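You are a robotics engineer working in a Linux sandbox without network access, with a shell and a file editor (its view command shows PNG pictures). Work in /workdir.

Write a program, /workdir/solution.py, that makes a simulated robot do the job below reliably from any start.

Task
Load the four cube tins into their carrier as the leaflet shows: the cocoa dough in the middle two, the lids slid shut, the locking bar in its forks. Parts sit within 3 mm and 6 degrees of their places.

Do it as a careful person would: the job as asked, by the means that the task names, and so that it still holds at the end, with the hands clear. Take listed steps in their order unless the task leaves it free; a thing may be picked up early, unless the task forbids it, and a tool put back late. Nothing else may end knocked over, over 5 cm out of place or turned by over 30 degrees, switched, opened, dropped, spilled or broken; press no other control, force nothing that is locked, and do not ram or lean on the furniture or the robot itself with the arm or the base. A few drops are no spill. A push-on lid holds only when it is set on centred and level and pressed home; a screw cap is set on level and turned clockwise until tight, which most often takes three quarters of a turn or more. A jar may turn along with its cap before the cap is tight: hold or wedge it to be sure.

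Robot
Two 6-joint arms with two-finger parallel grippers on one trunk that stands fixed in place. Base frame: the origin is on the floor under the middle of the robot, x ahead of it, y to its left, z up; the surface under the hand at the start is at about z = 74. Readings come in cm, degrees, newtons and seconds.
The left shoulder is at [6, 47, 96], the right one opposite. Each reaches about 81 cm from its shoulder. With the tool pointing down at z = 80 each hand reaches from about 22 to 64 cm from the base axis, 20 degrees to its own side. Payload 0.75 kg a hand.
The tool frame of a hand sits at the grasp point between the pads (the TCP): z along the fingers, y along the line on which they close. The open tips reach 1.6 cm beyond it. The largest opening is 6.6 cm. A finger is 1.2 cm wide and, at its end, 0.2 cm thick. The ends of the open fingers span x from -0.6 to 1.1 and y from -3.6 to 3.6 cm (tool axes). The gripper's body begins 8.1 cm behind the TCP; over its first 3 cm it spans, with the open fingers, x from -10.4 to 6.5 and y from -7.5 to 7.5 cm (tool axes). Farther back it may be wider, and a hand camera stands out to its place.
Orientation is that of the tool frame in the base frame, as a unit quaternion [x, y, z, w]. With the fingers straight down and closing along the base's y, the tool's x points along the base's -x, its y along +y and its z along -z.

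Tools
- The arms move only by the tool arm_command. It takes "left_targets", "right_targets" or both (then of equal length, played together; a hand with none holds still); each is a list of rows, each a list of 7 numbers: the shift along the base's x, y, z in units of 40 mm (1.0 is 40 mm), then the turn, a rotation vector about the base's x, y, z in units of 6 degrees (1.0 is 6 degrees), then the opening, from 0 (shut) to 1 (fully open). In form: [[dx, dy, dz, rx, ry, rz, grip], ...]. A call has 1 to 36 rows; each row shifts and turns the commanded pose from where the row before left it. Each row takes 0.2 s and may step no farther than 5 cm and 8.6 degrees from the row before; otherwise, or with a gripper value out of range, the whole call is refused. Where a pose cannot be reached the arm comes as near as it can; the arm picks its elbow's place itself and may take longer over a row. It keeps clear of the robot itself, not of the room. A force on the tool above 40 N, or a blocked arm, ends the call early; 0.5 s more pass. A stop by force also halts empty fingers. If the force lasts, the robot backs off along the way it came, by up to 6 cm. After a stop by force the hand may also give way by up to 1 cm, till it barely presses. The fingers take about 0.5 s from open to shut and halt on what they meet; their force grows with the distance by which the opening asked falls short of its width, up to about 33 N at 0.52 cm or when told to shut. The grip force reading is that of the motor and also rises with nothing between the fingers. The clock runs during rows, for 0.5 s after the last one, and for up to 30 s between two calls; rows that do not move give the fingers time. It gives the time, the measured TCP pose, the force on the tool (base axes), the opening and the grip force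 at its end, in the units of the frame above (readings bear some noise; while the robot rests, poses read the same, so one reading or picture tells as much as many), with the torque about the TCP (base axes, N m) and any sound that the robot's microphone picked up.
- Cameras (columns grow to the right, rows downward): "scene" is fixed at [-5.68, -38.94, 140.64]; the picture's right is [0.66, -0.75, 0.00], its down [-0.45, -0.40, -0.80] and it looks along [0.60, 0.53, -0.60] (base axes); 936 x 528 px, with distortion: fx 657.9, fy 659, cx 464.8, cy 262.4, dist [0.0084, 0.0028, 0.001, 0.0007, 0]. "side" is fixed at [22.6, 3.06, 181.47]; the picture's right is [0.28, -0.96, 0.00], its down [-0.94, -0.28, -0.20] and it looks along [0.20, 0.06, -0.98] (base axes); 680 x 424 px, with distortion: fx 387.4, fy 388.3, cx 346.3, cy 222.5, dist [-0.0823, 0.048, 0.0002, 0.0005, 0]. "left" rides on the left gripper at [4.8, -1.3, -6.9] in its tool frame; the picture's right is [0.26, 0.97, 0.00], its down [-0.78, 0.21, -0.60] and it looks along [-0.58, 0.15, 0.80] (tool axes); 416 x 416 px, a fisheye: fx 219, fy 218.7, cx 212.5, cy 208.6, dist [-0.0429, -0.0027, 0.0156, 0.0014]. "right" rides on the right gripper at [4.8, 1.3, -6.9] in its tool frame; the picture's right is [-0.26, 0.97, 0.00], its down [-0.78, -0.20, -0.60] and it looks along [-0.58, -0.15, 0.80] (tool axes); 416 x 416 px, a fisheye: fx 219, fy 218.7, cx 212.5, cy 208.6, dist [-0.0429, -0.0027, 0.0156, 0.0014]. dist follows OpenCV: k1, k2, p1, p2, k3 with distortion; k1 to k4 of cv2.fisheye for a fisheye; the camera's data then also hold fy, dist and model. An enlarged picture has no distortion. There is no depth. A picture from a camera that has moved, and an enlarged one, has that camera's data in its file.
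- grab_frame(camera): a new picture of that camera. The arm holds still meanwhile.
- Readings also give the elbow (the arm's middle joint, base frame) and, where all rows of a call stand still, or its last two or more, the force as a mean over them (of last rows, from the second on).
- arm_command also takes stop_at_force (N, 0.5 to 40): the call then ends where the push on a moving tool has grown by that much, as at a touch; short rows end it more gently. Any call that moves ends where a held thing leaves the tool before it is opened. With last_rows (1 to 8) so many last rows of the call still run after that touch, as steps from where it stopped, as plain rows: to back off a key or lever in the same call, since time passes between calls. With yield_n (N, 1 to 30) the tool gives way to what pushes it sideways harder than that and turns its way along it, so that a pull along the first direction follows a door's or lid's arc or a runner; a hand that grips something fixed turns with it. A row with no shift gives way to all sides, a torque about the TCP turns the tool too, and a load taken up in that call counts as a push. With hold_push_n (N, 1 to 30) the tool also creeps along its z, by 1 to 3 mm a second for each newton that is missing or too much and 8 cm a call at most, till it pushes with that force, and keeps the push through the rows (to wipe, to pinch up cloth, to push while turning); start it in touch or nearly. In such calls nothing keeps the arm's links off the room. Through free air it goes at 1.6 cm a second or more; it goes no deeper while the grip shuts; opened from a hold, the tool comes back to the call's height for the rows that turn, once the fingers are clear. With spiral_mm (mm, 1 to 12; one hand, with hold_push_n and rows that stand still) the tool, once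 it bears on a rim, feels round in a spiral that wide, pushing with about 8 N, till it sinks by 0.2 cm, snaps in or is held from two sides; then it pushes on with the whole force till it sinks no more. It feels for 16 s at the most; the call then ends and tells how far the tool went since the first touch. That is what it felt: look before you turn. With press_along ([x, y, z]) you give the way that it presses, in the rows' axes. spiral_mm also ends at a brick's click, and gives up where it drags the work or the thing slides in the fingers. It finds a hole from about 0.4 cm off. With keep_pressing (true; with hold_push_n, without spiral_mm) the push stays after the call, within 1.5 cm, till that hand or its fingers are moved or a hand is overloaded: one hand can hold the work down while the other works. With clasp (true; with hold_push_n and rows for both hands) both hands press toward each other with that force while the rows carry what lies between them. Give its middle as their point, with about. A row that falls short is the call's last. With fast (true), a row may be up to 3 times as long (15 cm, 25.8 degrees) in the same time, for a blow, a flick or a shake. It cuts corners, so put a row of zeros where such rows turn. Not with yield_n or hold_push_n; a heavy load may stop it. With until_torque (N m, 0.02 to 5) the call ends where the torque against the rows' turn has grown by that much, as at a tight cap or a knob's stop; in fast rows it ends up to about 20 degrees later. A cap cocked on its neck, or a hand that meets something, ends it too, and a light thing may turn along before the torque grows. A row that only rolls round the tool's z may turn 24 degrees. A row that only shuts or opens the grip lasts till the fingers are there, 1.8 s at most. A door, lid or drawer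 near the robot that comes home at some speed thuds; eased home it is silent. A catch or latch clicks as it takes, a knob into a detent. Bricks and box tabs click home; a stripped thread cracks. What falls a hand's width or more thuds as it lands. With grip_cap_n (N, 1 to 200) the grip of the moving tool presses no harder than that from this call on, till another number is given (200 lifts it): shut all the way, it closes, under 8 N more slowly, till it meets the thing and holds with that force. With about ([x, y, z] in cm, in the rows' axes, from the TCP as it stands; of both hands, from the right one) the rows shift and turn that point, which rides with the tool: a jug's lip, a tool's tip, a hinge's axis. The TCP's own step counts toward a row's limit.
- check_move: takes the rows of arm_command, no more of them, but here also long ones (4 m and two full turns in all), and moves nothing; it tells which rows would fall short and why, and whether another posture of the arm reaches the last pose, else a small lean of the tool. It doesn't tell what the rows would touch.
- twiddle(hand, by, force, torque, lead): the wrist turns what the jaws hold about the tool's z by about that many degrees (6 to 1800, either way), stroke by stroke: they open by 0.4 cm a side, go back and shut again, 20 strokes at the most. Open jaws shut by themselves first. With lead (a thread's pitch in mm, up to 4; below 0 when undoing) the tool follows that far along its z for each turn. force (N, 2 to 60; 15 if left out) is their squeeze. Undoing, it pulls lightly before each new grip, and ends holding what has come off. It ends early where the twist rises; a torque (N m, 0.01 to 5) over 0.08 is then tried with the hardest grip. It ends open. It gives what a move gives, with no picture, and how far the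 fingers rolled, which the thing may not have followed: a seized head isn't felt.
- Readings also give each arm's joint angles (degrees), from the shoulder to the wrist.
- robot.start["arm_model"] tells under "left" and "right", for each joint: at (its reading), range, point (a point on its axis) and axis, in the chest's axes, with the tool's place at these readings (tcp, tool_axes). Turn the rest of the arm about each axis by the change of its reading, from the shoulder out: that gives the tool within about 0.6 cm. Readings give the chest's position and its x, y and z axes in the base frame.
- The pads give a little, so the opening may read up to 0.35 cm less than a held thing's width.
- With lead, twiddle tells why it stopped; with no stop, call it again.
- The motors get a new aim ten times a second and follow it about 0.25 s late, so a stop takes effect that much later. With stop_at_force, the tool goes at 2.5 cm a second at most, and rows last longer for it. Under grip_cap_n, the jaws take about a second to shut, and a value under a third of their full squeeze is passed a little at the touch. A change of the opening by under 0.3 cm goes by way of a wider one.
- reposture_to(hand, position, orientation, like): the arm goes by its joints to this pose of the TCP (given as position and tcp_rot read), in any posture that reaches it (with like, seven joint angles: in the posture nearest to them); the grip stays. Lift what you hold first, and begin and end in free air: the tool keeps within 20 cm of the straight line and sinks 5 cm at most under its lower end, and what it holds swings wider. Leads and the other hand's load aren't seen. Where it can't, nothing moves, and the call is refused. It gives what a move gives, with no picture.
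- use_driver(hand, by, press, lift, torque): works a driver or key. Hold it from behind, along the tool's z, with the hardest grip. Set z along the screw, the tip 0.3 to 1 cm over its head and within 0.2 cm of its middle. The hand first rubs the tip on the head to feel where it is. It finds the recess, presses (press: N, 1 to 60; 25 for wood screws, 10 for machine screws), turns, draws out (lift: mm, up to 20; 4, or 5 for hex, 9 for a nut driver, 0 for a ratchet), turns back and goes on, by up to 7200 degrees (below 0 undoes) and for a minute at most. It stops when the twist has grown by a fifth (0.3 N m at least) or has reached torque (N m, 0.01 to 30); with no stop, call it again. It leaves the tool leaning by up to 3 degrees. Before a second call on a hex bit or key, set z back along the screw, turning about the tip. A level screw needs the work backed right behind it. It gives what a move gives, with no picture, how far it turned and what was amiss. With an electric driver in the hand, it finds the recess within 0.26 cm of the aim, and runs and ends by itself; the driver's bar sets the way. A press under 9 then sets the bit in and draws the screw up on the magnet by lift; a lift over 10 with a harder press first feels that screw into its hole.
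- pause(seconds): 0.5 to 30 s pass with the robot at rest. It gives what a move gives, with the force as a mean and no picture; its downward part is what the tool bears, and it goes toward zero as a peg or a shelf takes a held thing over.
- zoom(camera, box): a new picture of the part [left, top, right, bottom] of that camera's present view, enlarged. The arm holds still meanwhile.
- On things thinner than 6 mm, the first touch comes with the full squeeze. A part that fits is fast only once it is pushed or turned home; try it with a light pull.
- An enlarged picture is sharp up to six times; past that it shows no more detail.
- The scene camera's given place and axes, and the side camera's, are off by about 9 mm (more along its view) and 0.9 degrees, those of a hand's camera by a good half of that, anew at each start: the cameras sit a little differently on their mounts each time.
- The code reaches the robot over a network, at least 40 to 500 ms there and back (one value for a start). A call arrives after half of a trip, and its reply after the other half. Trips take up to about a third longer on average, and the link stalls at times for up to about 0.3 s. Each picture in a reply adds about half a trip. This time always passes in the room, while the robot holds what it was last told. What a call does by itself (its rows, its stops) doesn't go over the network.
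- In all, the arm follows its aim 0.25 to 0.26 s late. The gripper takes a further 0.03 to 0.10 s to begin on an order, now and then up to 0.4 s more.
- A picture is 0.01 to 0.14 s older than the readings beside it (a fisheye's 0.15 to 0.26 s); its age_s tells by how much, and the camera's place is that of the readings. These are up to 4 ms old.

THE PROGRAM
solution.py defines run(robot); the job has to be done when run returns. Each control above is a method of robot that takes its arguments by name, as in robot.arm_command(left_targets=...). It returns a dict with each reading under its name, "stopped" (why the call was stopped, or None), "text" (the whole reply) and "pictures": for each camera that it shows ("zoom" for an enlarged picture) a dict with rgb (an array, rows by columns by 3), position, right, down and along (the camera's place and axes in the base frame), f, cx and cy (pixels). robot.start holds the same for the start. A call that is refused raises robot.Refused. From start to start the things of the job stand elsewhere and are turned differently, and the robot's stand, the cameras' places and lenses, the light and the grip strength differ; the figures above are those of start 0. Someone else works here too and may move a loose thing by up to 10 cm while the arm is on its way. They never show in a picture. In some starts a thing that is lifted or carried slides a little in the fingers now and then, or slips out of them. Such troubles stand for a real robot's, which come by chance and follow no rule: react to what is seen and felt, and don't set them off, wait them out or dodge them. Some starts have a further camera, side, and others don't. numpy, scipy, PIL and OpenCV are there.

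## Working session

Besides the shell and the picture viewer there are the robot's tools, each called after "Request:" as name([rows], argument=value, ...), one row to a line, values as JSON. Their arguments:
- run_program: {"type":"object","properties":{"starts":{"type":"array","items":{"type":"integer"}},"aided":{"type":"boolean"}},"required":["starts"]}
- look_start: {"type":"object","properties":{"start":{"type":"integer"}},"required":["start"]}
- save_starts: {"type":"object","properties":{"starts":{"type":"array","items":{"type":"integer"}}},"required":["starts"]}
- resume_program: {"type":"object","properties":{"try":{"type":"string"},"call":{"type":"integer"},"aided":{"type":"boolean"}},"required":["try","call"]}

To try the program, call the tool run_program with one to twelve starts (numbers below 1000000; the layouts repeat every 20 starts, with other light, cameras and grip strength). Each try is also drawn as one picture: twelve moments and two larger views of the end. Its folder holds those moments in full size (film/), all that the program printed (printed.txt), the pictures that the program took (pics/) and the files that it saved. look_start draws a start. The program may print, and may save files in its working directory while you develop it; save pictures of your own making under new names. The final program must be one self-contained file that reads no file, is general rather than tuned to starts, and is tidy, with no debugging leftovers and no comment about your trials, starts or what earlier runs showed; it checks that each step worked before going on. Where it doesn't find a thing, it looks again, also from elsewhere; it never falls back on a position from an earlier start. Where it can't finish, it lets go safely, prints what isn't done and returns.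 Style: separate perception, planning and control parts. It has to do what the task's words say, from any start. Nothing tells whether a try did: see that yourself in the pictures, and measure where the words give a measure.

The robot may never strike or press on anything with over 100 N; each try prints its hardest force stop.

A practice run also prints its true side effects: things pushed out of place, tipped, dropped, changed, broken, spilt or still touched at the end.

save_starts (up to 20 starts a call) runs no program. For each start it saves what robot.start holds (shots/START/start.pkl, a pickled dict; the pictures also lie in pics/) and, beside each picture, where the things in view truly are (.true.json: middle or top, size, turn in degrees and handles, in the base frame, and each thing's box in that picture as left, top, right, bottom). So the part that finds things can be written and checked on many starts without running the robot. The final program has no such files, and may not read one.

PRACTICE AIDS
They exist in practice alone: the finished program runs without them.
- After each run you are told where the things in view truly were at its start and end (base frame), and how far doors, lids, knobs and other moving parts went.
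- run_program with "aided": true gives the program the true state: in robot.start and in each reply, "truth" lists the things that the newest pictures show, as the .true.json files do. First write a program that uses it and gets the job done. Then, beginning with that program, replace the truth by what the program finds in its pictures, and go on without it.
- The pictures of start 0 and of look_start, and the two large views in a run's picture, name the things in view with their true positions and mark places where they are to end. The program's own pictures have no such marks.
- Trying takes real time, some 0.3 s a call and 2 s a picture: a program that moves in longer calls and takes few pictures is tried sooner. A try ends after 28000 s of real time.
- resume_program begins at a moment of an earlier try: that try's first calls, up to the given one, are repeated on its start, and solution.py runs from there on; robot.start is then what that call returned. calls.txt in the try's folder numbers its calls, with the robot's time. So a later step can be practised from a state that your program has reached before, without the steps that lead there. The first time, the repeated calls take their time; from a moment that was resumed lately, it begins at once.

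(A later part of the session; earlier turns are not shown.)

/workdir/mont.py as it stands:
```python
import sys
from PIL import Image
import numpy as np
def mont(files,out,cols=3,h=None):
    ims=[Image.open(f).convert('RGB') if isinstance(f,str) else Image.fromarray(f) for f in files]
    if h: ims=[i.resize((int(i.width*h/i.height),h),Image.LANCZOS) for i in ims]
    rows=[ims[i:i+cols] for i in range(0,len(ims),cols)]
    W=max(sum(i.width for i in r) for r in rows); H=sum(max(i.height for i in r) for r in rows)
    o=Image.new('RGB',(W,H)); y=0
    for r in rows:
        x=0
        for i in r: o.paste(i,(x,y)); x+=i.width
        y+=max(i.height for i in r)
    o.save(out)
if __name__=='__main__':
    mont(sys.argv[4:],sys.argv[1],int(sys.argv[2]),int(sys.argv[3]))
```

```bash
cd /workdir && cat src/c_plan.py src/d1_arm.py
```

```text
# ============================================================================
# Planning: clearances, grasps and free places
# ============================================================================

Grasp = namedtuple("Grasp", "tool opening width depth tipping", defaults=[np.eye(4)])
ROLL_RELEASE = 2 * ROLL_RADIUS + 0.5
ROLL_LANDING = (0, 0, -2.9)  # a roll that lands leaning comes to rest over this point of its axis
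TIN_RELEASE = 2 * RIM_HALF + 0.5


def ground(points, parts, margin):
    """The height of the tallest thing under each point or within the margin of it."""
    height = np.full(len(points), TABLE_Z)
    for part in parts:
        low, high = part.kind.shape.bounds.transpose(1, 0, 2)
        local = apply(inverse(part.frame), points)[:, None, :2]
        over = ((local > low[:, :2] - margin) & (local < high[:, :2] + margin)).all(2)
        height = np.maximum(height, (over * (high[:, 2] + part.frame[2, 3])).max(1))
    return height


def headroom(points, parts, margin):
    return (points[:, 2] - ground(points, parts, margin)).min()


def lattice(xs, ys, zs, step=1.5):
    return box(*(np.linspace(low, high, int(abs(high - low) / step) + 2) for low, high in (xs, ys, zs)))


def finger_points(width):
    rings = [finger_solid(1, depth)[4:] for depth in (-1.6, -1.3, -1.0, -0.7, -0.4, 0, 0.5, 1, 2, 3, 4, 5.5)]
    return np.vstack(mirrored(np.vstack(rings) + [0, width / 2, 0]))


def hand_points(width):
    """Points on the hand in the tool frame: fingers, their slides, the rail, the camera and the block opposite."""
    slides = mirrored(lattice([-1.8, 1.8], [width / 2 + 1, width / 2 + 4.2], [-8, -6.5]))
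    return np.vstack([finger_points(width), *slides, lattice([-2.4, 2.4], [-7.5, 7.5], [-11.5, -8.8]),
                      lattice([3.6, 6.5], [-2.6, 2.6], [-9, -6.6]), lattice([-12, -5], [-3, 3], [-15, -9.5], 3)])


def tool_at(tip, rotation):
    return pose(tip - rotation @ TIP, rotation)


def slope(angle):
    return np.tan(np.radians(angle))


def tin_grasp(side, tilt):
    """Across the rim, from outside; slanting fingers take it higher up, so as to pass over the forks."""
    depth = np.interp(tilt, [25, 45], [1.5, 0.95])
    tool = tool_at([-0.3, 0, TIN_HEIGHT - depth], tool_rotation(0, tilt))
    return Grasp(pose(rotation=rot_z(side)) @ tool, FULL_WIDTH, 2 * RIM_HALF, depth + 0.5)


def roll_grasp(heading, tilt):
    """By the top only, since the fingers have little room in a tin."""
    tool = tool_at([0.2 * slope(tilt), 0, ROLL_HEIGHT - 0.95], tool_rotation(0, tilt))
    return Grasp(pose(rotation=rot_z(heading)) @ tool, 5.2, 2 * ROLL_RADIUS, 1.4)


def lid_grasp(side, tilt):
    """By the tab: by its two edges from behind (side 0), or by its faces, which turns the lid square to the fingers."""
    height = LID_TOP + 0.3 + 0.48 * np.sin(np.radians(abs(tilt)))
    tool = tool_at([0.1 + 0.6 * slope(tilt), 0, height], tool_rotation(0, tilt))
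    frame = pose([TAB_X, 0, 0], rot_z(side)) @ tool
    if side == 0:
        return Grasp(frame, 5.0, 2 * TAB_HALF, 1.7)
    return Grasp(frame, 3.2, 0.26, 1.7, pose([TAB_X, 0, 0], rot_z(wrap(side, 90))) @ pose([-TAB_X, 0, 0]))


def bar_grasp(side, tilt, lean=0.0):
    """By the middle of its faces. Leaning fingers reach farther; the bar then tips to lie flat in them."""
    opening = 2.6
    rotation = rot_y(-lean) @ tool_rotation(side, tilt)
    lowest = apply(tool_at(np.zeros(3), rotation), finger_points(opening))[:, 2].min()
    tip = np.array([0, 0, np.interp(lean, [0, 10], [0.65, 0.1]) - lowest])
    return Grasp(tool_at(tip, rotation), opening, 0.6, 1.6, pose(tip, rot_y(-lean)) @ pose(-tip))


def can_grasp(arm, frame, grasp, others):
    tool = frame @ grasp.tool
    return arm.reaches(tool) and headroom(apply(tool, hand_points(grasp.opening)), others, 0.15) > 0.1


def carrier_grasp(tilt):
    """By the walls between the two middle pockets."""
    return Grasp(tool_at([0.2, 0, CARRIER_FLOOR + 0.65], tool_rotation(0, tilt)), 4.0, 1.8, 1.6)


def choose_carrier_place(arm, world):
    """A free place near by from which the carrier's far pocket is easier to reach, and the grasp; or None."""
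    def stretch(frame):
        return max(0.0, 3.0 - arm.kinematics.spare_reach(frame @ POCKETS[0] @ tin_grasp(0, 30).tool))

    carrier = world.carrier
    places = [offset(carrier.frame, np.r_[x, y, 0, 0, 0, turn]) for x in range(-4, 1) for y in range(4)
              for turn in range(-15, 1, 3) if np.hypot(x, y) < 4.2 and (turn == 0 or yaw_of(carrier.frame) + turn > -9)]
    places.sort(key=lambda place: stretch(place) + np.dot(apart(place, carrier.frame), [0.2, 0.04]))
    grasps = (grasp for grasp in map(carrier_grasp, range(21, 58, 3)) if can_grasp(arm, carrier.frame, grasp, world.parts(carrier)))
    for grasp, place in itertools.product(itertools.islice(grasps, 1), places):
        if stretch(place) < stretch(carrier.frame) - 1.3 and is_free(world, carrier, place, 1.0):
            return grasp, place
    return None


def choose_tin(arm, world, pocket):
    """The tin and the grasp with the least tilt that also reaches the pocket; near tins first."""
    tins = sorted((part for part in world.loose if part.kind is TIN), key=lambda tin: tin.frame[0, 3])
    for turned, tilt, tin, side in itertools.product((45, 100), range(15, 61, 3), tins, (0, 90, -90, 180)):
        if (abs(wrap(yaw_of(tin.frame) + side)) <= turned and arm.reaches(pocket @ tin_grasp(0, tilt).tool)
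                and can_grasp(arm, tin.frame, tin_grasp(side, tilt), world.parts(tin))):
            tin.put(tin.frame @ pose(rotation=rot_z(side)))
            return tin, tin_grasp(0, tilt)
    raise Setback("no tin can be brought to its pocket")


def clear_of(tool, width, *parts):
    """The tool pose, raised as far as fingers of that width need to stay off the parts."""
    return raised(tool, max(0.0, 0.15 - headroom(apply(tool, finger_points(width)), parts, 0.1)))


def choose_roll(arm, world, kind, tin):
    """The roll and grasp, and the heading at the tin that lets it be lowered farthest."""
    seat = tin.frame @ ROLL_SEAT
    options = [(clear_of(tool, ROLL_RELEASE, tin)[2, 3] - tool[2, 3] + 0.004 * tilt + 0.002 * abs(heading), heading, tilt)
               for heading in range(-60, 1, 15) for tilt in range(6, 55, 3)
               for tool in [seat @ roll_grasp(heading, tilt).tool] if arm.reaches(tool, 2.5)]
    rolls = sorted((part for part in world.loose if part.kind is kind), key=lambda roll: -roll.frame[1, 3])
    for (_, heading, tilt), roll, turn in itertools.product(sorted(options), rolls, (-20, -45, 0, -70)):
        frame = pose(roll.frame[:3, 3], rot_z(turn - heading))
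        if can_grasp(arm, frame, roll_grasp(heading, tilt), world.parts(roll)):
            roll.put(frame)
            return roll, roll_grasp(heading, tilt)
    raise Setback(f"no {kind.name} can be brought to its tin")


def sliding_grasps(arm, tin):
    """The grasps with which a lid can be slid home on the tin, the least tilted first."""
    grasps = [lid_grasp(0, tilt) for tilt in range(15, 49, 3)]
    return [grasp for grasp in grasps if arm.reaches(tin.frame @ pose([0.4, 0, 0]) @ LID_SHUT @ grasp.tool)]


def choose_lid(arm, world, tin):
    """A lid that the arm can slide onto the tin as it lies, and the grasp; None if there is none."""
    for grasp, lid in itertools.product(sliding_grasps(arm, tin), world.loose):
        if lid.kind is LID and can_grasp(arm, lid.frame, grasp, world.parts(lid)):
            return lid, grasp
    return None


def is_free(world, part, frame, gap):
    points = apply(frame, part.kind.shape.middles[::3])
    return world.room_at(points).min() > gap and ground(points, world.parts(part), gap).max() <= TABLE_Z


def choose_relay(giver, taker, world, tin):
    """A lid, the giver's grasp, and a free place to which it can bring the lid for the taker."""
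    lids = sorted((part for part in world.loose if part.kind is LID),
                  key=lambda lid: np.linalg.norm(lid.frame[:3, 3] - taker.kinematics.shoulder))
    places = [pose([x, y, TABLE_Z], rot_z(yaw)) for x in range(30, 56, 2) for y in range(-14, 14, 2)
              for yaw in (-15, -30, -45)]
    grasps = [lid_grasp(side, tilt) for sides in ((90, 0, -90), (65, -65, 115, -115)) for tilt in range(10, 46, 5) for side in sides]
    for taking, lid in itertools.product(sliding_grasps(taker, tin), lids):
        others = world.parts(lid)
        free = [place for place in places if taker.reaches(place @ taking.tool, 3.0) and is_free(world, lid, place, 1.5)]
        free.sort(key=lambda place: np.dot(apart(place, lid.frame), [1, 0.05]))
        for grasp in grasps:
            if can_grasp(giver, lid.frame, grasp, others):
                for place in free:
                    if can_grasp(giver, place @ inverse(grasp.tipping), grasp, others) and can_grasp(taker, place, taking, others):
                        return lid, grasp, place
    raise Setback("no lid can be handed over")


def choose_bar_grasp(arm, world, bar):
    """The most upright grasp of the bar as it stands: its tilt and lean."""
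    for lean, tilt in itertools.product(range(0, 43, 2), range(15, 46, 5)):
        if can_grasp(arm, bar.frame, bar_grasp(-90, tilt, lean), world.parts(bar)):
            return tilt, lean
    raise Setback("the bar is out of reach")


def bar_waits_well(arm, world, bar, place, tilt=15, margin=0.0):
    """Whether upright fingers can take the bar from the place once the carrier is full."""
    grasp = bar_grasp(-90, tilt)
    lids = [Part(LID, world.carrier.frame @ pocket @ LID_SHUT) for pocket in POCKETS]
    points = apply(place @ grasp.tool, hand_points(grasp.opening))
    return arm.reaches(place @ grasp.tool, 2.0 + margin) and headroom(points, world.parts(bar) + lids, 0.2 + margin) > 0.1


def choose_bar_place(arm, world, bar, tilt):
    """A free place where the bar can wait."""
    places = [pose([x, y, TABLE_Z], rot_z(yaw)) for x in range(32, 66) for y in range(22, 70) for yaw in range(-20, 76, 5)]
    places.sort(key=lambda place: np.linalg.norm(place[:2, 3] - bar.frame[:2, 3]) + 0.2 * abs(yaw_of(place)))
    for gap, place in itertools.product((1.8, 1.2), places):
        if is_free(world, bar, place, gap) and all(bar_waits_well(arm, world, bar, place, t, 0.8) for t in (15, tilt)):
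            return place
    raise Setback("there is no room to set the bar down")


def bar_between(ends):
    """The bar's pose relative to its seat, from how far its right and left end lie from their places."""
    across, _, up = np.degrees((ends[1] - ends[0]) / (2 * BAR_HALF))
    return pose(ends.mean(0), rot_z(-across) @ rot_x(up))


# ============================================================================
# Control: one arm, steered through its joints' friction
# ============================================================================

class Setback(Exception):
    """A step did not work out; it may be tried again."""


class Arm:
    """Moves a hand to true poses.

    reading is the pose that the motors report, corrected by the joints' offsets; tool is the true pose, which differs
    from it by the error that the camera last showed.
    A joint rests anywhere within a band round its aim, so each aim is led by half of that band.
    """

    BAND = np.array([0.2, 1.6, 0.9, 0.0, 0.0, 0.0])
    RUN_UP = np.array([0.6, 1.0, 0.8, 1.0, 1.0, 1.0])
    OFFSET_SIZES = np.array([0.6, 0.6, 0.6, 2.5, 2.0, 3.0, 0.7, 0.7, 0.3, 0.3, 0.3, 0.5])
    SIGHT_NOISE = np.array([0.2, 0.2, 0.15, 0.4, 0.4, 0.4])

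    def __init__(self, robot, side):
        start = robot.start
        self.robot, self.side = robot, side
        self.kinematics = Kinematics(start["arm_model"][side], pose(start["chest position"], np.array(start["chest axes"]).T))
        self.offsets, self.usual_error, self.error, self.lead, self.sag = np.zeros((5, 6))
        self.sightings = []
        self.command = self._read(start)
        self.opening = FULL_WIDTH

    def _read(self, reply):
        key = self.side + "_"
        reported = pose(reply[key + "position"], Rotation.from_quat(reply[key + "tcp_rot"]).as_matrix())
        self.motors = self.kinematics.solve(reported, np.array(reply[key + "joint angles"])[self.kinematics.live])
        self.width = reply[key + "width"]
        return reported

    @property
    def joints(self):
        return self.motors + self.offsets

    @property
    def reading(self):
        return self.kinematics.forward(self.joints)

    @property
    def tool(self):
        return offset(self.reading, self.error)

    def calibrate(self, sights):
        """Fit the joints' offsets to the hand's poses as seen from the carrier, and correct the other pictures by them."""
        def expected(motors, values):
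            return offset(self.kinematics.forward(motors + values[:6]), values[6:])

        def misses(values):
            seen = [difference(tool, expected(motors, values)) / self.SIGHT_NOISE for motors, tool in self.sightings]
            return np.r_[values / self.OFFSET_SIZES, np.ravel(seen)]

        self.sightings = (self.sightings + [(sight.motors, sight.tool) for sight in sights if sight.tied])[:8]
        values = optimize.least_squares(misses, np.zeros(12), loss="soft_l1", f_scale=2).x
        self.offsets, self.usual_error, self.error = values[:6], values[6:], values[6:]
        for sight in sights:
            if not sight.tied:
                sight.error = difference(expected(sight.motors, values), sight.reading)

    def eased(self, goal):
        """The goal, tilted about the fingertips as far as the elbow needs to stay bent."""
        tip = apply(goal, TIP)
        axis = unit(np.cross(tip - self.kinematics.shoulder, [0, 0, 1]))
        for _ in range(12):
            lack = 1.3 - self.kinematics.spare_reach(offset(goal, -self.error))
            if lack < 0.02:
                return goal
            goal = tool_at(tip, rotvec(3 * min(lack, 3) * axis) @ goal[:3, :3])
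        raise Setback(f"the {self.side} arm is too short for a move")

    def reaches(self, goal, spare=1.8):
        """Whether the hand can come down on the pose with the elbow and the wrist both bent."""
        goal = offset(goal, -self.error)
        if self.kinematics.spare_reach(goal) < spare:
            return False
        joints = self.kinematics.follow([raised(goal, height) for height in (0, 8)], np.zeros(6))
        return self.kinematics.at_ease(joints) and (joints[:, 4] > 13).all()

    def route(self, start, end, count=25):
        """Poses from start to end: in a straight line, or by the joints where that would wind up the wrist."""
        shares = np.linspace(0, 1, count)
        line = [blend(start, end, share) for share in shares]
        joints = self.kinematics.follow([offset(frame, -self.error) for frame in line], self.joints)
        if abs(joints[-1, 3]) < 100 and np.abs(joints[:, 3]).max() < 135 and np.abs(np.diff(joints[:, 3])).max() < 15:
            return line
        last = self.kinematics.solve(offset(end, -self.error))
        return [offset(self.kinematics.forward(joints[0] + share * (last - joints[0])), self.error) for share in shares]

    def _send(self, rows):
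        rows = [[*map(float, row), self.opening / FULL_WIDTH] for row in rows]
        reply = self.robot.arm_command(**{self.side + "_targets": rows})
        reported = self._read(reply)
        if reply["stopped"]:
            raise Setback(reply["stopped"])
        return reported

    def _play(self, aims):
        """Send the aims as rows, and one more to come to rest."""
        rows = []
        for aim in aims + aims[-1:]:
            distance, angle = apart(aim, self.command)
            count = int(max(distance / 4.5, angle / 8)) + 1
            rows += [difference(aim, self.command) / count / [4, 4, 4, 6, 6, 6]] * count
            self.command = aim
        for first in range(0, len(rows), 36):
            self._send(rows[first:first + 36])

    def settle(self):
        """Take up the commanded pose anew, since a call that was stopped leaves it unknown."""
        self.command = offset(self._send(np.zeros((3, 6))), -self.sag)
        self.lead = np.zeros(6)

    def move(self, *goals, pace=2.5, learn=1.0):
        """Go in straight lines through the goals, pace cm a row. learn is how far the move is to teach the sag."""
        aims, last, joints, lead = [], self.reading, self.joints, self.lead
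        for goal in goals:
            goal = offset(self.eased(goal), -self.error)
            distance, angle = apart(goal, last)
            count = int(max(distance / pace, angle / min(7.0, 4 * pace))) + 1
            for step in range(1, count + 1):
                wanted = self.kinematics.solve(blend(last, goal, step / count), joints)
                lead = np.clip(lead + (wanted - joints) / 0.15, -1, 1)
                joints = wanted
                aims.append(offset(self.kinematics.forward(joints - self.offsets + lead * self.BAND / 2), -self.sag))
            last = goal
        self._play(aims)
        self.lead = lead
        distance, angle = apart(self.reading, last)
        if distance > 4 or angle > 8:
            raise Setback(f"the {self.side} hand did not get where it was sent")
        sag = difference(self.kinematics.forward(self.motors + lead * self.BAND / 2), self.command)
        self.sag = self.sag + learn * (sag - self.sag)

    def arrive(self, goal, way=(0, 0, -1)):
        """Reach the goal with a slow run-up of every joint, so that each trails as it will on the way onward."""
        goal = self.eased(goal)
        end = offset(goal, -self.error)
        joints = self.kinematics.solve(end, self.joints)
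        back = joints - self.kinematics.solve(shifted(end, 0.8 * unit(way)), joints)
        back = np.sign(back + [0.1, -0.3, 0, 0.1, 0.1, 0.1]) * np.clip(np.abs(back), self.RUN_UP, 2.0)
        start = offset(self.kinematics.forward(joints + back), self.error)
        distance = apart(self.tool, goal)[0]
        self.move(start, *(blend(start, goal, share) for share in np.linspace(0, 1, 7)),
                  pace=max(0.8, distance / 8), learn=0.6 if distance < 1 else 1.0)

    def grip(self, opening):
        self.opening = float(np.clip(opening, 0, FULL_WIDTH))
        self._play([self.command])
```

```bash
cd /workdir && cat src/d2_hand.py src/e_job.py
```

```text
WATCH_POSTS = pose([-17, -12, 17], tool_rotation(25, 52)), pose([-3.5, -20.5, 17], tool_rotation(70, 38))


class Hand(Arm):
    """An arm with its camera: looks, lines up by sight, picks and lets go.

    load is the part in the fingers and hold its pose in the tool frame.
    """

    def __init__(self, robot, side, world):
        super().__init__(robot, side)
        self.world = world
        self.mount, self.mount_support = camera_mount(View(robot.start["pictures"][side]), self.reading, self.width)
        self.load = self.hold = self.steady_hold = self.picked_at = None
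        self.held_width = 0.0

    def fingers(self):
        return [(FINGERS[side], pose([0, side * self.width / 2, 0])) for side in (1, -1)]

    def look(self):
        """Take a picture, and make sure of the load in it."""
        sight = Sight(View(self.robot.grab_frame(camera=self.side)["pictures"][self.side]), self)
        if self.load:
            self.load.put(self.tool @ self.hold)
            self.hold, support, slid = sight.grasped(self.load.kind, self.steady_hold, self.world.around(self.load))
            if self.width < 0.6 * self.held_width or support < 0.3:
                part, self.load = self.load, None
                raise Setback(f"the {part.kind.name} slipped out of the fingers")
            if slid:
                self.steady_hold = self.hold
            sight.screens.append((self.load.kind.shape, inverse(self.mount) @ self.hold))
        return sight

    def track(self, part):
        """Look at a part and correct where it and the hand are taken to be."""
        sight, part, spread = self.look(), part.root, Spread()
        if part.kind is BAR:  # its edges tell little of the hand's height, and nothing of the place along it
            spread, beside = Spread(y=0.03), self.world.locate(sight, self.world.carrier, Spread(0.8, 0.8, lean=1.5))
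            if beside.support > SURE and beside.shown > 0.3:
                sight.error, spread = beside.error, Spread(y=0.03, lean=0.3, height=0.05)
        fix = self.world.locate(sight, part, spread, self.load)
        if fix.support < 1.1 * SURE:
            wider = spread._replace(x=2 * spread.x, y=2 * spread.y, lean=2 * spread.lean)
            fix = max(fix, self.world.locate(sight, part, wider, self.load), key=lambda other: other.support + 0.05 * (other is fix))
        if fix.support < 0.5:
            raise Setback(f"the {part.kind.name} is not where it was")
        part.put(fix.frame)
        self.error = sight.error = fix.error
        return sight

    def watch(self, other):
        """Pictures of the other hand's work at the carrier, tied to where that hand takes the carrier to be."""
        carrier, sights = self.world.carrier, []
        for post in sorted((carrier.frame @ post for post in WATCH_POSTS), key=lambda post: apart(post, self.tool)[0]):
            if apart(post, self.tool)[0] > 3:
                self.travel(post)
            sight = self.look()
            sight.screens += [(shape, inverse(sight.camera()) @ other.tool @ frame) for shape, frame in other.fingers()]
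            fix = max((self.world.locate(sight, carrier, Spread(size, size, 3.0, size + 0.3)) for size in (0.5, 1.2, 2.0)),
                      key=lambda fix: fix.support)
            if fix.support < 0.5:
                raise Setback(f"the {self.side} camera does not see the carrier")
            sight.tie(fix, carrier.frame)
            self.calibrate([sight])
            sights.append(sight)
        return sights

    def placing(self, frame):
        """The tool pose that brings the load to the frame; a load that has swung may be left leaning a little."""
        for lean in range(6):
            tool = frame @ pose(rotation=rotvec(-lean * self.hold[1, :3])) @ inverse(self.hold)
            if self.kinematics.spare_reach(raised(offset(tool, -self.error), 4)) > 0.7:
                return tool
        raise Setback(f"the {self.load.kind.name} has turned too far in the fingers")

    def travel(self, goal):
        """Go to the goal over everything that stands between. A load goes gently and no higher than it must."""
        body = hand_points(self.width)
        if self.load:
            body = np.vstack([body, apply(self.hold, self.load.kind.shape.middles)])
        parts, gap = self.world.parts(self.load), 1.6 if self.load else 3.5
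        path = self.route(self.eased(self.tool), self.eased(goal))
        lack = ndimage.maximum_filter1d([gap - headroom(apply(frame, body), parts, 2.0) for frame in path], 5)
        places = np.array([frame[:2, 3] for frame in path])
        lack = (lack - np.linalg.norm(places[:, None] - places, axis=2)).max(1).clip(0)
        stride = 4 if np.dot(apart(path[0], path[-1]), [1, 0.3]) < 15 else 2
        self.move(*map(raised, path[::stride], lack[::stride]), goal, pace=1.8 if self.load else 4.0)

    def line_up(self, part, aim, within, way=(0, 0, -1)):
        """Bring the tool to the pose that aim() works out anew after each look at the part."""
        self.travel(raised(aim(), 2.5))
        self.track(part)
        for attempt in range(7):
            self.arrive(aim() if attempt else raised(aim(), 0.3), way)
            self.track(part)
            miss = difference(self.tool, self.eased(aim()))
            if np.linalg.norm(miss * [1, 1, 0.3, 0.09, 0.06, 0.06]) < within * (1 + 0.2 * attempt):
                return
        raise Setback(f"the {self.side} hand does not line up with the {part.kind.name}")

    def lower(self, part, aim, height, within, depth, focus=(0, 0, 0)):
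        """Come down on aim() from a height. If that ends off, go up and come down again, allowing for the miss.

        The miss is that of the fingertips, or of the load's point focus.
        """
        self.line_up(part, lambda: raised(aim(), height), 0.18)
        allowance = np.zeros(3)
        for attempt in range(6):
            self.move(shifted(aim(), allowance), pace=0.5, learn=0)
            self.track(part)
            miss = apply(self.tool - aim(), apply(self.hold, focus) if self.load else TIP)
            if np.linalg.norm(miss[:2]) < within * (1 + 0.2 * attempt) and miss[2] < depth * (1 + 0.3 * attempt):
                return
            allowance -= np.clip(miss, -0.3, 0.3) * (0.8 if attempt == 0 else 0.5)
            self.move(raised(self.tool, height - miss[2]), pace=0.8, learn=0)
            self.arrive(shifted(raised(aim(), height), allowance * [1, 1, 0]))
        raise Setback(f"the {self.side} hand does not come down true on the {part.kind.name}")

    def drag(self, shift):
        """Inch the fingertips sideways while they bear on something."""
        goal = apply(self.tool, TIP) + shift
        for _ in range(25):
            miss = (goal - apply(self.tool, TIP)) * [1, 1, 0]
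            if np.linalg.norm(miss) < 0.06:
                return
            self._play([shifted(self.command, np.clip(0.6 * miss, -0.15, 0.15))])

    def seize(self, part, grasp):
        self.grip(grasp.opening)
        self.lower(part, lambda: part.frame @ grasp.tool, grasp.depth + 0.5, 0.35, 0.35)
        self.move(self.tool, learn=0)
        self.grip(0)
        if not max(grasp.width - 0.6, 0.3 * grasp.width) < self.width < grasp.width + 0.3:
            raise Setback(f"the fingers did not close on the {part.kind.name}")

    def pick(self, part, grasp):
        self.seize(part, grasp)
        hold = inverse(self.tool) @ part.frame
        hold[1, 3] -= apply(hold @ grasp.tool, TIP)[1]
        self.load, self.held_width, self.picked_at = part, self.width, part.frame
        self.hold = self.steady_hold = hold @ grasp.tipping
        self.move(raised(self.tool, 2.0), pace=0.8)
        self.look()
        self.steady_hold = self.hold

    def slide(self, part, grasp, place):
        """Draw a part over the table to the place."""
        self.seize(part, grasp)
        self.move(raised(place @ inverse(part.frame) @ self.tool, 0.2), pace=0.3, learn=0)
        part.put(place)
        self.let_go(1.5, (0, 0, 8.0))

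    def let_go(self, gap, away=(0, 0, 4.0)):
        """Open by the gap and withdraw."""
        self.load = None
        self.grip(self.width + gap)
        if gap < 0.6 and self.width < self.opening - 0.1:
            self.grip(self.opening - 0.35)
        self.move(raised(self.tool, 2.5), shifted(self.tool, away), pace=0.8)

    def set_down(self, place):
        part = self.load
        self.travel(raised(place @ inverse(self.hold), 2.5))
        self.look()
        self.arrive(raised(place @ inverse(self.hold), 1.2))
        self.move(raised(place @ inverse(self.hold), -0.1), pace=0.5, learn=0)
        part.put(place)
        self.let_go(2.0)
        self.track(part)


# ============================================================================
# The job
# ============================================================================

LOOKOUTS = {"left": [([39, 44, 97], 0, 5), ([56, 44, 97], 0, 10), ([58, 27, 94], -12, 18), ([56, 10, 94], -12, 27),
                     ([39, 16, 97], -12, 8)],
            "right": [([55, -9, 96], 20, 20), ([39, -9, 97], 15, 8)]}
REST = {"left": pose([36, 42, 98], tool_rotation(0, 10)), "right": pose([36, -30, 100], tool_rotation(20, 10))}


class Job:
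    def __init__(self, robot):
        self.world = World()
        self.left, self.right = (Hand(robot, side, self.world) for side in ("left", "right"))
        self.tours, self.drawn = 0, False

    def tour(self, hand):
        """Pictures of the table from above, each time from slightly other places."""
        sights, aside = [], rot_z(137 * self.tours) @ [2.5 * min(self.tours, 1), 0, 0]
        for position, heading, tilt in LOOKOUTS[hand.side]:
            hand.arrive(pose(position + aside, tool_rotation(heading, tilt)))
            sights.append(hand.look())
        hand.move(REST[hand.side], pace=4.0)
        return sights

    def survey(self):
        left, right = self.tour(self.left), self.tour(self.right)
        self.tours += 1
        if not self.world.anchor(left):
            raise Setback("the carrier is not seen")
        self.world.align(self.world.spot_carrier(right))
        self.left.calibrate(left)
        self.right.calibrate(right)
        self.world.take_stock(left + right)

    def tin_in(self, slot):
        return next(part for part in self.world.loaded if apart(part.seat, POCKETS[slot])[0] < 0.1)

    def measure(self, part, spread, sight=None):
        """How far a part that has been put in lies from its seat."""
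        sight = sight or self.left.track(part)
        part.local = part.seat
        frame, support = gauge(part, spread, [sight], self.world.around(part))
        part.put(frame, part.base)
        log("CONFIRM", part.kind.name, difference(part.local, part.seat), support)
        return difference(part.local, part.seat)

    def seat(self, base, seat, gap, away=(0, 0, 4.0)):
        self.world.fit_in(self.left.load, base, seat)
        self.left.let_go(gap, away)

    def load_tin(self, slot):
        hand, carrier = self.left, self.world.carrier
        tin, grasp = choose_tin(hand, self.world, carrier.frame @ POCKETS[slot])
        hand.pick(tin, grasp)
        hand.lower(carrier, lambda: clear_of(hand.placing(carrier.frame @ POCKETS[slot]), TIN_RELEASE, carrier),
                   POCKET_TOP + 0.3, 0.25, 0.45)
        self.seat(carrier, POCKETS[slot], 0.8)
        self.measure(tin, [0.4, 0.4, 0.6, 4, 4, 2])
        tin.local = tin.seat

    def load_roll(self, slot):
        hand, tin = self.left, self.tin_in(slot)
        roll, grasp = choose_roll(hand, self.world, ROLLS[slot], tin)
        hand.pick(roll, grasp)
        hand.lower(tin, lambda: clear_of(hand.placing(tin.frame @ ROLL_SEAT), ROLL_RELEASE, tin),
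                   TIN_HEIGHT - 0.7, 0.12, 0.6, ROLL_LANDING)
        self.seat(tin, ROLL_SEAT, 0.55, (0.7, -0.7, 6.0))
        for _ in range(4):
            if np.linalg.norm(self.roll_offset(roll)) < 0.18:
                return
            self.centre_roll(roll, grasp)

    def roll_offset(self, roll):
        """How far a roll stands from the middle of its tin, which itself has some play in its pocket."""
        sight = self.left.track(roll)
        self.measure(roll.base, [0.1, 0.1, 0.02, 0.1, 0.1, 1.0], sight)
        return roll.base.frame[:3, :2] @ self.measure(roll, [0.45, 0.45, 0.03, 0.1, 0.1, 0.01], sight)[:2]

    def centre_roll(self, roll, grasp):
        """Draw a roll to the middle of its tin with the shut fingertips on its top."""
        hand = self.left
        lowest = apply(tool_at(np.zeros(3), grasp.tool[:3, :3]), finger_points(0))[:, 2].min()
        touch = tool_at([0, 0, ROLL_HEIGHT - lowest], grasp.tool[:3, :3])
        hand.grip(0)
        hand.line_up(roll, lambda: raised(roll.frame @ touch, 1.3), 0.25)
        hand.move(raised(roll.frame @ touch, -0.3), pace=0.3, learn=0)
        for _ in range(5):
            miss = self.roll_offset(roll)
            if np.linalg.norm(miss) < 0.1:
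                break
            hand.drag(-0.8 * miss)
        hand.move(raised(hand.tool, 2.5), shifted(hand.tool, (0.7, -0.7, 6.0)), pace=2.6)

    def close_tin(self, slot):
        hand, tin, carrier = self.left, self.tin_in(slot), self.world.carrier
        if not choose_lid(hand, self.world, tin):
            self.relay_lid(tin)
        lid, grasp = choose_lid(hand, self.world, tin)
        hand.pick(lid, grasp)

        def slid(back, up=0.0):
            return hand.placing(tin.frame @ pose([-back, 0, up]) @ LID_SHUT)

        hand.line_up(carrier, lambda: slid(6.0, 0.8), 0.14, (1, 0, -1))
        for back, up in ((5.2, -0.05), (4.0, -0.05), (1.5, 0), (-0.25, 0)):
            hand.move(slid(back, up), pace=0.4, learn=0)
            hand.track(carrier)
        self.seat(tin, LID_SHUT, 2.0)
        self.measure(lid, [0.6, 0.2, 0.3, 2, 3, 2])
        lid.local = lid.seat

    def relay_lid(self, tin):
        hand = self.right
        lid, grasp, place = choose_relay(hand, self.left, self.world, tin)
        self.left.travel(REST["left"])
        hand.pick(lid, grasp)
        hand.set_down(place)
        hand.travel(REST["right"])

    def draw_carrier(self, grasp, place):
        self.left.slide(self.world.carrier, grasp, place)
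        self.drawn = True
        self.start_afresh()

    def fetch_bar(self, bar):
        """Bring the bar out from behind the carrier while that is still empty."""
        hand, carrier = self.left, self.world.carrier
        tilt, lean = choose_bar_grasp(hand, self.world, bar)
        choose_bar_place(hand, self.world, bar, tilt)
        hand.pick(bar, bar_grasp(-90, tilt, lean))
        hand.travel(carrier.frame @ pose([-2, 5, FORK_TOP + 3]) @ inverse(hand.hold))
        for _, fix in self.world.spot_carrier([hand.look()]):
            carrier.put(fix.frame)
        place = choose_bar_place(hand, self.world, bar, tilt)
        log("BAR", tilt, lean, place[:2, 3], yaw_of(place), carrier.frame[:2, 3])
        hand.set_down(place)
        self.start_afresh()

    def watch_bar(self):
        """How far the held bar's two ends lie from their places."""
        hand, bar = self.left, self.left.load
        bar.put(hand.tool @ hand.hold)
        frame, support = gauge(bar, [0.3, 0.8, 0.3, 3, 1.5, 1], self.right.watch(hand), self.world.parts(bar))
        if support < 0.4 or hand.width < 0.6 * hand.held_width:
            raise Setback("the bar is not seen in the fingers")
        hand.hold = hand.steady_hold = inverse(hand.tool) @ frame
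        return apply(inverse(self.world.carrier.frame @ BAR_SEAT) @ frame, BAR_ENDS) - BAR_ENDS

    def steer_bar(self, ends, within=np.inf, learn=0.7):
        """Move the held bar till its ends lie as given, and tell where they are."""
        for attempt in range(6):
            goal = self.left.placing(self.world.carrier.frame @ BAR_SEAT @ bar_between(ends))
            self.left.move(clear_of(goal, 1.4, *self.world.loaded), pace=0.3, learn=learn)
            seen = self.watch_bar()
            if (np.abs(seen - ends) < np.multiply(within, 1 + 0.2 * attempt)).all():
                break
        return seen

    def lock(self, bar):
        """Bring the bar down behind the lids' tabs, set its right end in against the fork's wall, then its left."""
        hand, carrier = self.left, self.world.carrier
        self.right.grip(FULL_WIDTH)
        hand.pick(bar, bar_grasp(-90, *choose_bar_grasp(hand, self.world, bar)))
        ends = np.array([[-0.7, 0.4, 5.2], [-0.8, 0.4, 6.6]])
        hand.travel(raised(hand.placing(carrier.frame @ BAR_SEAT @ bar_between(ends)), 1.5))
        hand.track(carrier)
        self.watch_bar()
        self.steer_bar(ends, [0.3, 0.4, 1.0])
        ends[:, 2] = 3.0, 4.4
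        self.steer_bar(ends, [0.3, 0.3, 0.5])
        for end, levels in enumerate((((2.7, 4.3), (1.2, 2.8)), ((1.0, 2.6), (1.2, 1.2)))):
            for probe in (-0.05, -0.05, -0.3, 0.15, -0.15):
                ends[end, 0], ends[:, 2] = probe, levels[0]
                self.steer_bar(ends, np.roll([[0.15, 0.25, 0.4], [0.4, 0.25, 0.5]], end, 0), 0.7 - 0.3 * end)
                ends[:, 2] = levels[1]
                if self.steer_bar(ends, learn=0)[:end + 1, 2].max() < 1.75:
                    break
            else:
                raise Setback("the bar does not go into its forks")
            ends[:, 1] = -0.2
        self.seat(carrier, BAR_SEAT, 0.9)
        frame, support = gauge(bar, [0.3, 0.3, 0.8, 2.5, 3, 1], self.right.watch(hand), self.world.parts(bar))
        log("CONFIRM bar", apply(inverse(self.world.carrier.frame @ BAR_SEAT) @ frame, BAR_ENDS).ravel() - BAR_ENDS.ravel(), support)

    def next_step(self):
        done = len(self.world.loaded)
        bar = next((part for part in self.world.loose if part.kind is BAR), None)
        if done == 0 and not self.drawn and (choice := choose_carrier_place(self.left, self.world)):
            return self.draw_carrier, *choice
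        if done == 0 and not bar_waits_well(self.left, self.world, bar, bar.frame):
            return self.fetch_bar, bar
        if done < 12:
            return (self.load_tin, self.load_roll, self.close_tin)[done // 4], done % 4
        return self.lock, bar

    def withdraw(self):
        """Put back what the hands hold, and bring them clear."""
        for hand in (self.right, self.left):
            hand.settle()
            if hand.load:
                hand.look()
                hand.set_down(hand.picked_at)
            if hand.opening < hand.width - 0.2:
                hand.grip(hand.width + 0.8)
            hand.move(raised(hand.tool, max(0, TABLE_Z + 14 - hand.tool[2, 3])), pace=1.5)
            hand.travel(REST[hand.side])
            hand.grip(FULL_WIDTH)

    def start_afresh(self):
        self.withdraw()
        self.survey()
        if self.world.missing():
            raise Setback("not all parts are seen")

    def work(self):
        for _ in range(5):
            try:
                self.start_afresh()
                while len(self.world.loaded) < 13:
                    step, *arguments = self.next_step()
                    step(*arguments)
                return self.withdraw()
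            except Setback as setback:
                log("SETBACK", setback)


def run(robot):
    Job(robot).work()
```

```bash
cd /workdir && cat lib.py v.py ed.py tr.py; ls runs | tail -30; cat t35.py
```

```text
from dev import *
import time,sys
for f in sorted(glob.glob('/workdir/src/*.py')):
    if 'c_arm0' not in f: exec(compile(open(f).read(),f,'exec'))
np.set_printoptions(precision=2,floatmode='fixed',sign=' ')
KINDS={'tin carrier':CARRIER,'cube tin':TIN,'sliding lid':LID,'frozen plain dough roll':PLAIN,'frozen cocoa dough roll':COCOA,'locking bar':BAR}
fr=lambda t: pose([*t['centre'][:2],t['foot_top_z'][0]],rot_z(t['yaw']+90))
_K={k.name:k for k in (CARRIER,TIN,LID,PLAIN,COCOA,BAR)}
_OBJ={**{n:k for n,k in _K.items()},**{n+'.shape':k.shape for n,k in _K.items()},'F1':FINGERS[1],'F-1':FINGERS[-1]}
def load(f):
    class U(pickle.Unpickler):
        def persistent_load(s,i): return None if i=='robot' else globals()[i[6:]] if i.startswith('class:') else _OBJ[i]
    return U(open(f,'rb')).load()
def rundir(r): return glob.glob(f'/workdir/runs/{r}*')[0] if not os.path.isdir(f'/workdir/runs/{r}') else f'/workdir/runs/{r}'
def sight(r,n):
    d=load(f'{rundir(r)}/s/{n:03d}.pkl'); d['pic']['rgb']=np.array(Image.open(f'{rundir(r)}/s/{n:03d}.png'))
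    h=Hand.__new__(Hand); h.__dict__.update(d['hand']); h.world=W=World(); W.carrier,W.loaded,W.loose=d['parts']
    if W.carrier: W.carrier.local=pose(W.carrier.local[:3,3],rot_z(yaw_of(W.carrier.local)))
    st=start(0); h.kinematics=d.get('kin') or Kinematics(st['arm_model'][h.side],pose(st['chest position'],np.array(st['chest axes']).T))
    if 'motors' not in d['hand']: h.motors,h.offsets=d['hand']['joints'],np.zeros(6)
    S=Sight(View(d['pic']),h); S.reading=d['hand'].get('reading',S.reading)
    h.look=lambda *a,**k: S; h.truth=d['truth']
    return S,h
"""v.py run n... : overlays of load and nearest parts as the program would fit them"""
from lib import *
r=sys.argv[1]; ims=[]; SC=float(os.environ.get('SC',1.5)); CROP=eval(os.environ.get('CROP','(0,0,416,300)'))
for n in map(int,sys.argv[2:]):
    if not os.path.exists(f'{rundir(r)}/s/{n:03d}.pkl'): continue
    S,h=sight(r,n); items=[]; f=f'{rundir(r)}/s/{n:03d}.fit'
    if os.path.exists(f):
        for k,T in load(f): items.append((k.shape,T,(0,255,0) if not items else (0,200,255)))
    elif h.load:
        hold,sup,_=S.grasped(h.load.kind,h.hold); items.append((h.load.kind.shape,inverse(h.mount)@hold))
    if os.environ.get('RAW'): items=[]
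    g=float(os.environ.get('G',.7)); S.view.rgb=(255*(S.view.rgb/255)**g).astype(np.uint8)
    a,b,c,d=(int(x*SC) for x in CROP); im=draw(S.view,items,SC)[b:d,a:c].copy(); cv2.putText(im,str(n),(3,16),0,.55,(255,0,255),2); ims.append(im)
mont(ims,'pics/a.png',int(os.environ.get('C',3)))
import re,sys
def sub(f,old,new,count=1):
    p=f'/workdir/src/{f}.py' if not f.endswith('.py') else '/workdir/'+f; s=open(p).read()
    assert s.count(old)>=1,(f,old[:60]); assert count!=1 or s.count(old)==1,('many',f,old[:60])
    open(p,'w').write(s.replace(old,new))
def fn(f,name,new):
    """replace a def (or class) by name with new text ('' deletes)"""
    p=f'/workdir/src/{f}.py' if not f.endswith('.py') else '/workdir/'+f; L=open(p).read().split('\n')
    idx=[i for i,l in enumerate(L) if re.match(r'\s*(def|class) '+name+r'\b',l)]; assert len(idx)==1,(name,idx)
    i=idx[0]; ind=len(L[i])-len(L[i].lstrip()); j=i+1
    while j<len(L) and (not L[j].strip() or len(L[j])-len(L[j].lstrip())>ind): j+=1
    k=j
    while not L[k-1].strip(): k-=1
    new=new.strip('\n')
    open(p,'w').write('\n'.join(L[:i]+(new.split('\n')+L[k:] if new else L[j:])))
"""tr.py run name [from to]: changes in the truth"""
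from lib import *
last=[]
for l in open(rundir(sys.argv[1])+'/truth.jsonl'):
    n,T=json.loads(l)
    for t in T:
        k=(t['name'],*t['centre'],t['yaw'],t['tilt'])
        if sys.argv[2] in t['name'] and k not in last:
            last.append(k)
            if len(sys.argv)<4 or int(sys.argv[3])<=n<=int(sys.argv[4]): print(n,*k)
020_start2
021_start1
022_start1
023_start1
024_start1
025_start1
026_start1
027_start1
028_start2
028_start3
028_start4
029_start2
030_start2
031_start10
031_start11
031_start12
031_start13
031_start14
031_start15
031_start16
031_start5
031_start6
031_start7
031_start8
031_start9
032_start13
032_start14
032_start4
032_start6
032_start8
"""plan the whole job on the true layouts"""
from lib import *
from multiprocessing import Pool
class R: pass
def one(i):
    r=R(); r.start=start(i); L,Rt=Arm(r,'left'),Arm(r,'right'); W=World(); T=truth(i); out=[]
    bare=np.ones(TABLE_GRID.shape[:2],bool); G=TABLE_GRID; bare[(G[...,0]<27)|((G[...,0]>73)&(G[...,1]>0)&(G[...,1]<36))|(G[...,1]<-24)|(G[...,1]>66)]=0
    for t in T:
        k=KINDS.get(t['name'])
        if k is CARRIER: W.carrier=Part(k,fr(t))
        elif k: W.loose.append(Part(k,fr(t)))
    rolls=np.array([p.frame[:3,3] for p in W.loose if p.kind in ROLLS]); rolls=rolls[np.argsort(rolls[:,1])]; ax=unit(rolls[-1]-rolls[0]); d=G-rolls.mean(0)
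    bare[(np.abs(d@ax)<14.8)&(np.abs(d@np.cross(ax,[0,0,1]))<4.2)]=0
    W.room=TABLE_CELL*ndimage.distance_transform_edt(bare)
    tl=lambda g:round(180-lean_of(g.tool))
    try:
        c=choose_carrier_place(L,W)
        if c: out.append(f'draw t{tl(c[0])} {difference(c[1],W.carrier.frame)[[0,1,5]].round().astype(int)}'); W.carrier.put(c[1])
        bar=[p for p in W.loose if p.kind is BAR][0]; t,l=choose_bar_grasp(L,W,bar); p=choose_bar_place(L,W,bar,t); bar.put(p); out.append(f'bar {t},{l}->{p[:2,3].astype(int)}{yaw_of(p):.0f} tins')
        for s in range(4):
            p,g=choose_tin(L,W,W.carrier.frame@POCKETS[s]); W.fit_in(p,W.carrier,POCKETS[s]); out.append(tl(g))
        out.append('rolls')
        for s in range(4):
            p,g=choose_roll(L,W,ROLLS[s],W.loaded[s]); W.fit_in(p,W.loaded[s],ROLL_SEAT); out.append(tl(g))
        out.append('lids')
        for s in range(4):
            if not choose_lid(L,W,W.loaded[s]): p,g,pl=choose_relay(Rt,L,W,W.loaded[s]); p.put(pl); out.append('R')
            p,g=choose_lid(L,W,W.loaded[s]); W.fit_in(p,W.loaded[s],LID_SHUT); out.append(tl(g))
        out.append(choose_bar_grasp(L,W,bar))
    except Setback as e: out.append(e)
    return i,out
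for i,o in Pool(2).map(one,range(20)): print(i,*o)
```

```bash
cd /workdir && cat dev.py | head -80; ./lg 032_start13 | cut -c1-160; ls runs/032_start13/s | head -80 | tr '\n' ' '
```

```text
import json, pickle, glob, os, numpy as np
from PIL import Image
from mont import mont
def loadpic(f):
    f=f.replace('.png','').replace('.json','')
    d=json.load(open(f+'.json')); d['rgb']=np.array(Image.open(f+'.png').convert('RGB')); return d
def start(i): return pickle.load(open(f'/workdir/shots/{i}/start.pkl','rb'))
def truth(i):
    th={}
    for f in glob.glob(f'/workdir/shots/{i}/pics/*.true.json'):
        for t in json.load(open(f))['things']: th[(t['name'],tuple(t['centre']))]=t
    return [th[k] for k in sorted(th)]
import cv2
def draw(view,items,scale=2,img=None):
    im=cv2.resize(view.rgb,None,fx=scale,fy=scale,interpolation=cv2.INTER_CUBIC) if img is None else img
    for it in items:
        shape,T=it[:2]; col=it[2] if len(it)>2 else (0,255,0)
        sh,ol=shape.visible(np.linalg.inv(T)[:3,3])
        ap=lambda P: P@T[:3,:3].T+T[:3,3]
        a=view.project(ap(shape.middles-.5*shape.halves))[sh]; b=view.project(ap(shape.middles+.5*shape.halves))[sh]
        for p,q in zip(a,b):
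            if np.abs(p).max()<5000 and np.abs(q).max()<5000:
                cv2.line(im,tuple((((p+.5)*scale-.5)*16).astype(int)),tuple((((q+.5)*scale-.5)*16).astype(int)),col,1,cv2.LINE_AA,4)
    return im
np.set_printoptions(precision=3,suppress=True,linewidth=200)
def plot(series,out,w=1500,h=260):
    rows=[]
    cols=[(0,0,0),(220,0,0),(0,150,0),(0,0,255),(200,120,0),(160,0,160),(0,160,160)]
    for title,S in series:
        im=np.full((h,w,3),255,np.uint8); lo=min(np.min(s) for s in S); hi=max(np.max(s) for s in S)+1e-6
        Y=lambda v:(h-8-(np.asarray(v)-lo)/(hi-lo)*(h-16)).astype(int)
        st=0.5 if hi-lo<8 else 5
        for g in np.arange(np.ceil(lo/st)*st,hi,st): cv2.line(im,(0,int(Y(g))),(w,int(Y(g))),(220,220,220)); cv2.putText(im,f'{g:.1f}',(0,int(Y(g))),0,.35,(0,0,0))
        for s,c in zip(S,cols):
            P=np.c_[np.linspace(30,w-5,len(s)).astype(int),Y(s)]; cv2.polylines(im,[P.astype(np.int32)],False,c,1,cv2.LINE_AA)
            for p in P: cv2.circle(im,tuple(map(int,p)),1,c,-1)
        cv2.putText(im,title,(40,14),0,.5,(0,0,0)); im[-1]=0; rows.append(im)
    Image.fromarray(np.vstack(rows)).save(out)
032_start13
[24] survey missing [] [.81 .39 -.31] [-1.02 -.74 -2.07]
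[24] == draw_carrier t 52.3 real 113
[35] l carrier x5 .61 tip [.08 .10 1.04]
[37] l grip .0 -> 2.05
[64] survey missing ['plain roll'] [.79 .23 -.06] [-.90 -.53 -2.22]
[64] SETBACK not all parts are seen
[88] survey missing ['tin'] [.79 .23 -.06] [-.90 -.53 -2.28]
[88] SETBACK not all parts are seen
[112] survey missing ['plain roll'] [.79 .23 -.06] [-.87 -.58 -2.57]
[112] SETBACK not all parts are seen
[136] survey missing ['plain roll'] [.79 .23 -.06] [-.86 -.53 -2.60]
[136] SETBACK not all parts are seen
[160] survey missing ['tin'] [.79 .23 -.06] [-.86 -.53 -2.60]
[160] SETBACK not all parts are seen
[160] == end 465.2 534
010.pkl 010.png 012.pkl 012.png 014.pkl 014.png 016.pkl 016.png 018.pkl 018.png 021.pkl 021.png 023.pkl 023.png 027.fit 027.pkl 027.png 029.fit 029.pkl 029.png 031.fit 031.pkl 031.png 033.fit 033.pkl 033.png 035.fit 035.pkl 035.png 050.pkl 050.png 052.pkl 052.png 054.pkl 054.png 056.pkl 056.png 058.pkl 058.png 061.pkl 061.png 063.pkl 063.png 074.pkl 074.png 076.pkl 076.png 078.pkl 078.png 080.pkl 080.png 082.pkl 082.png 085.pkl 085.png 087.pkl 087.png 098.pkl 098.png 100.pkl 100.png 102.pkl 102.png 104.pkl 104.png 106.pkl 106.png 109.pkl 109.png 111.pkl 111.png 122.pkl 122.png 124.pkl 124.png 126.pkl 126.png 128.pkl 128.png 130.pkl 
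```

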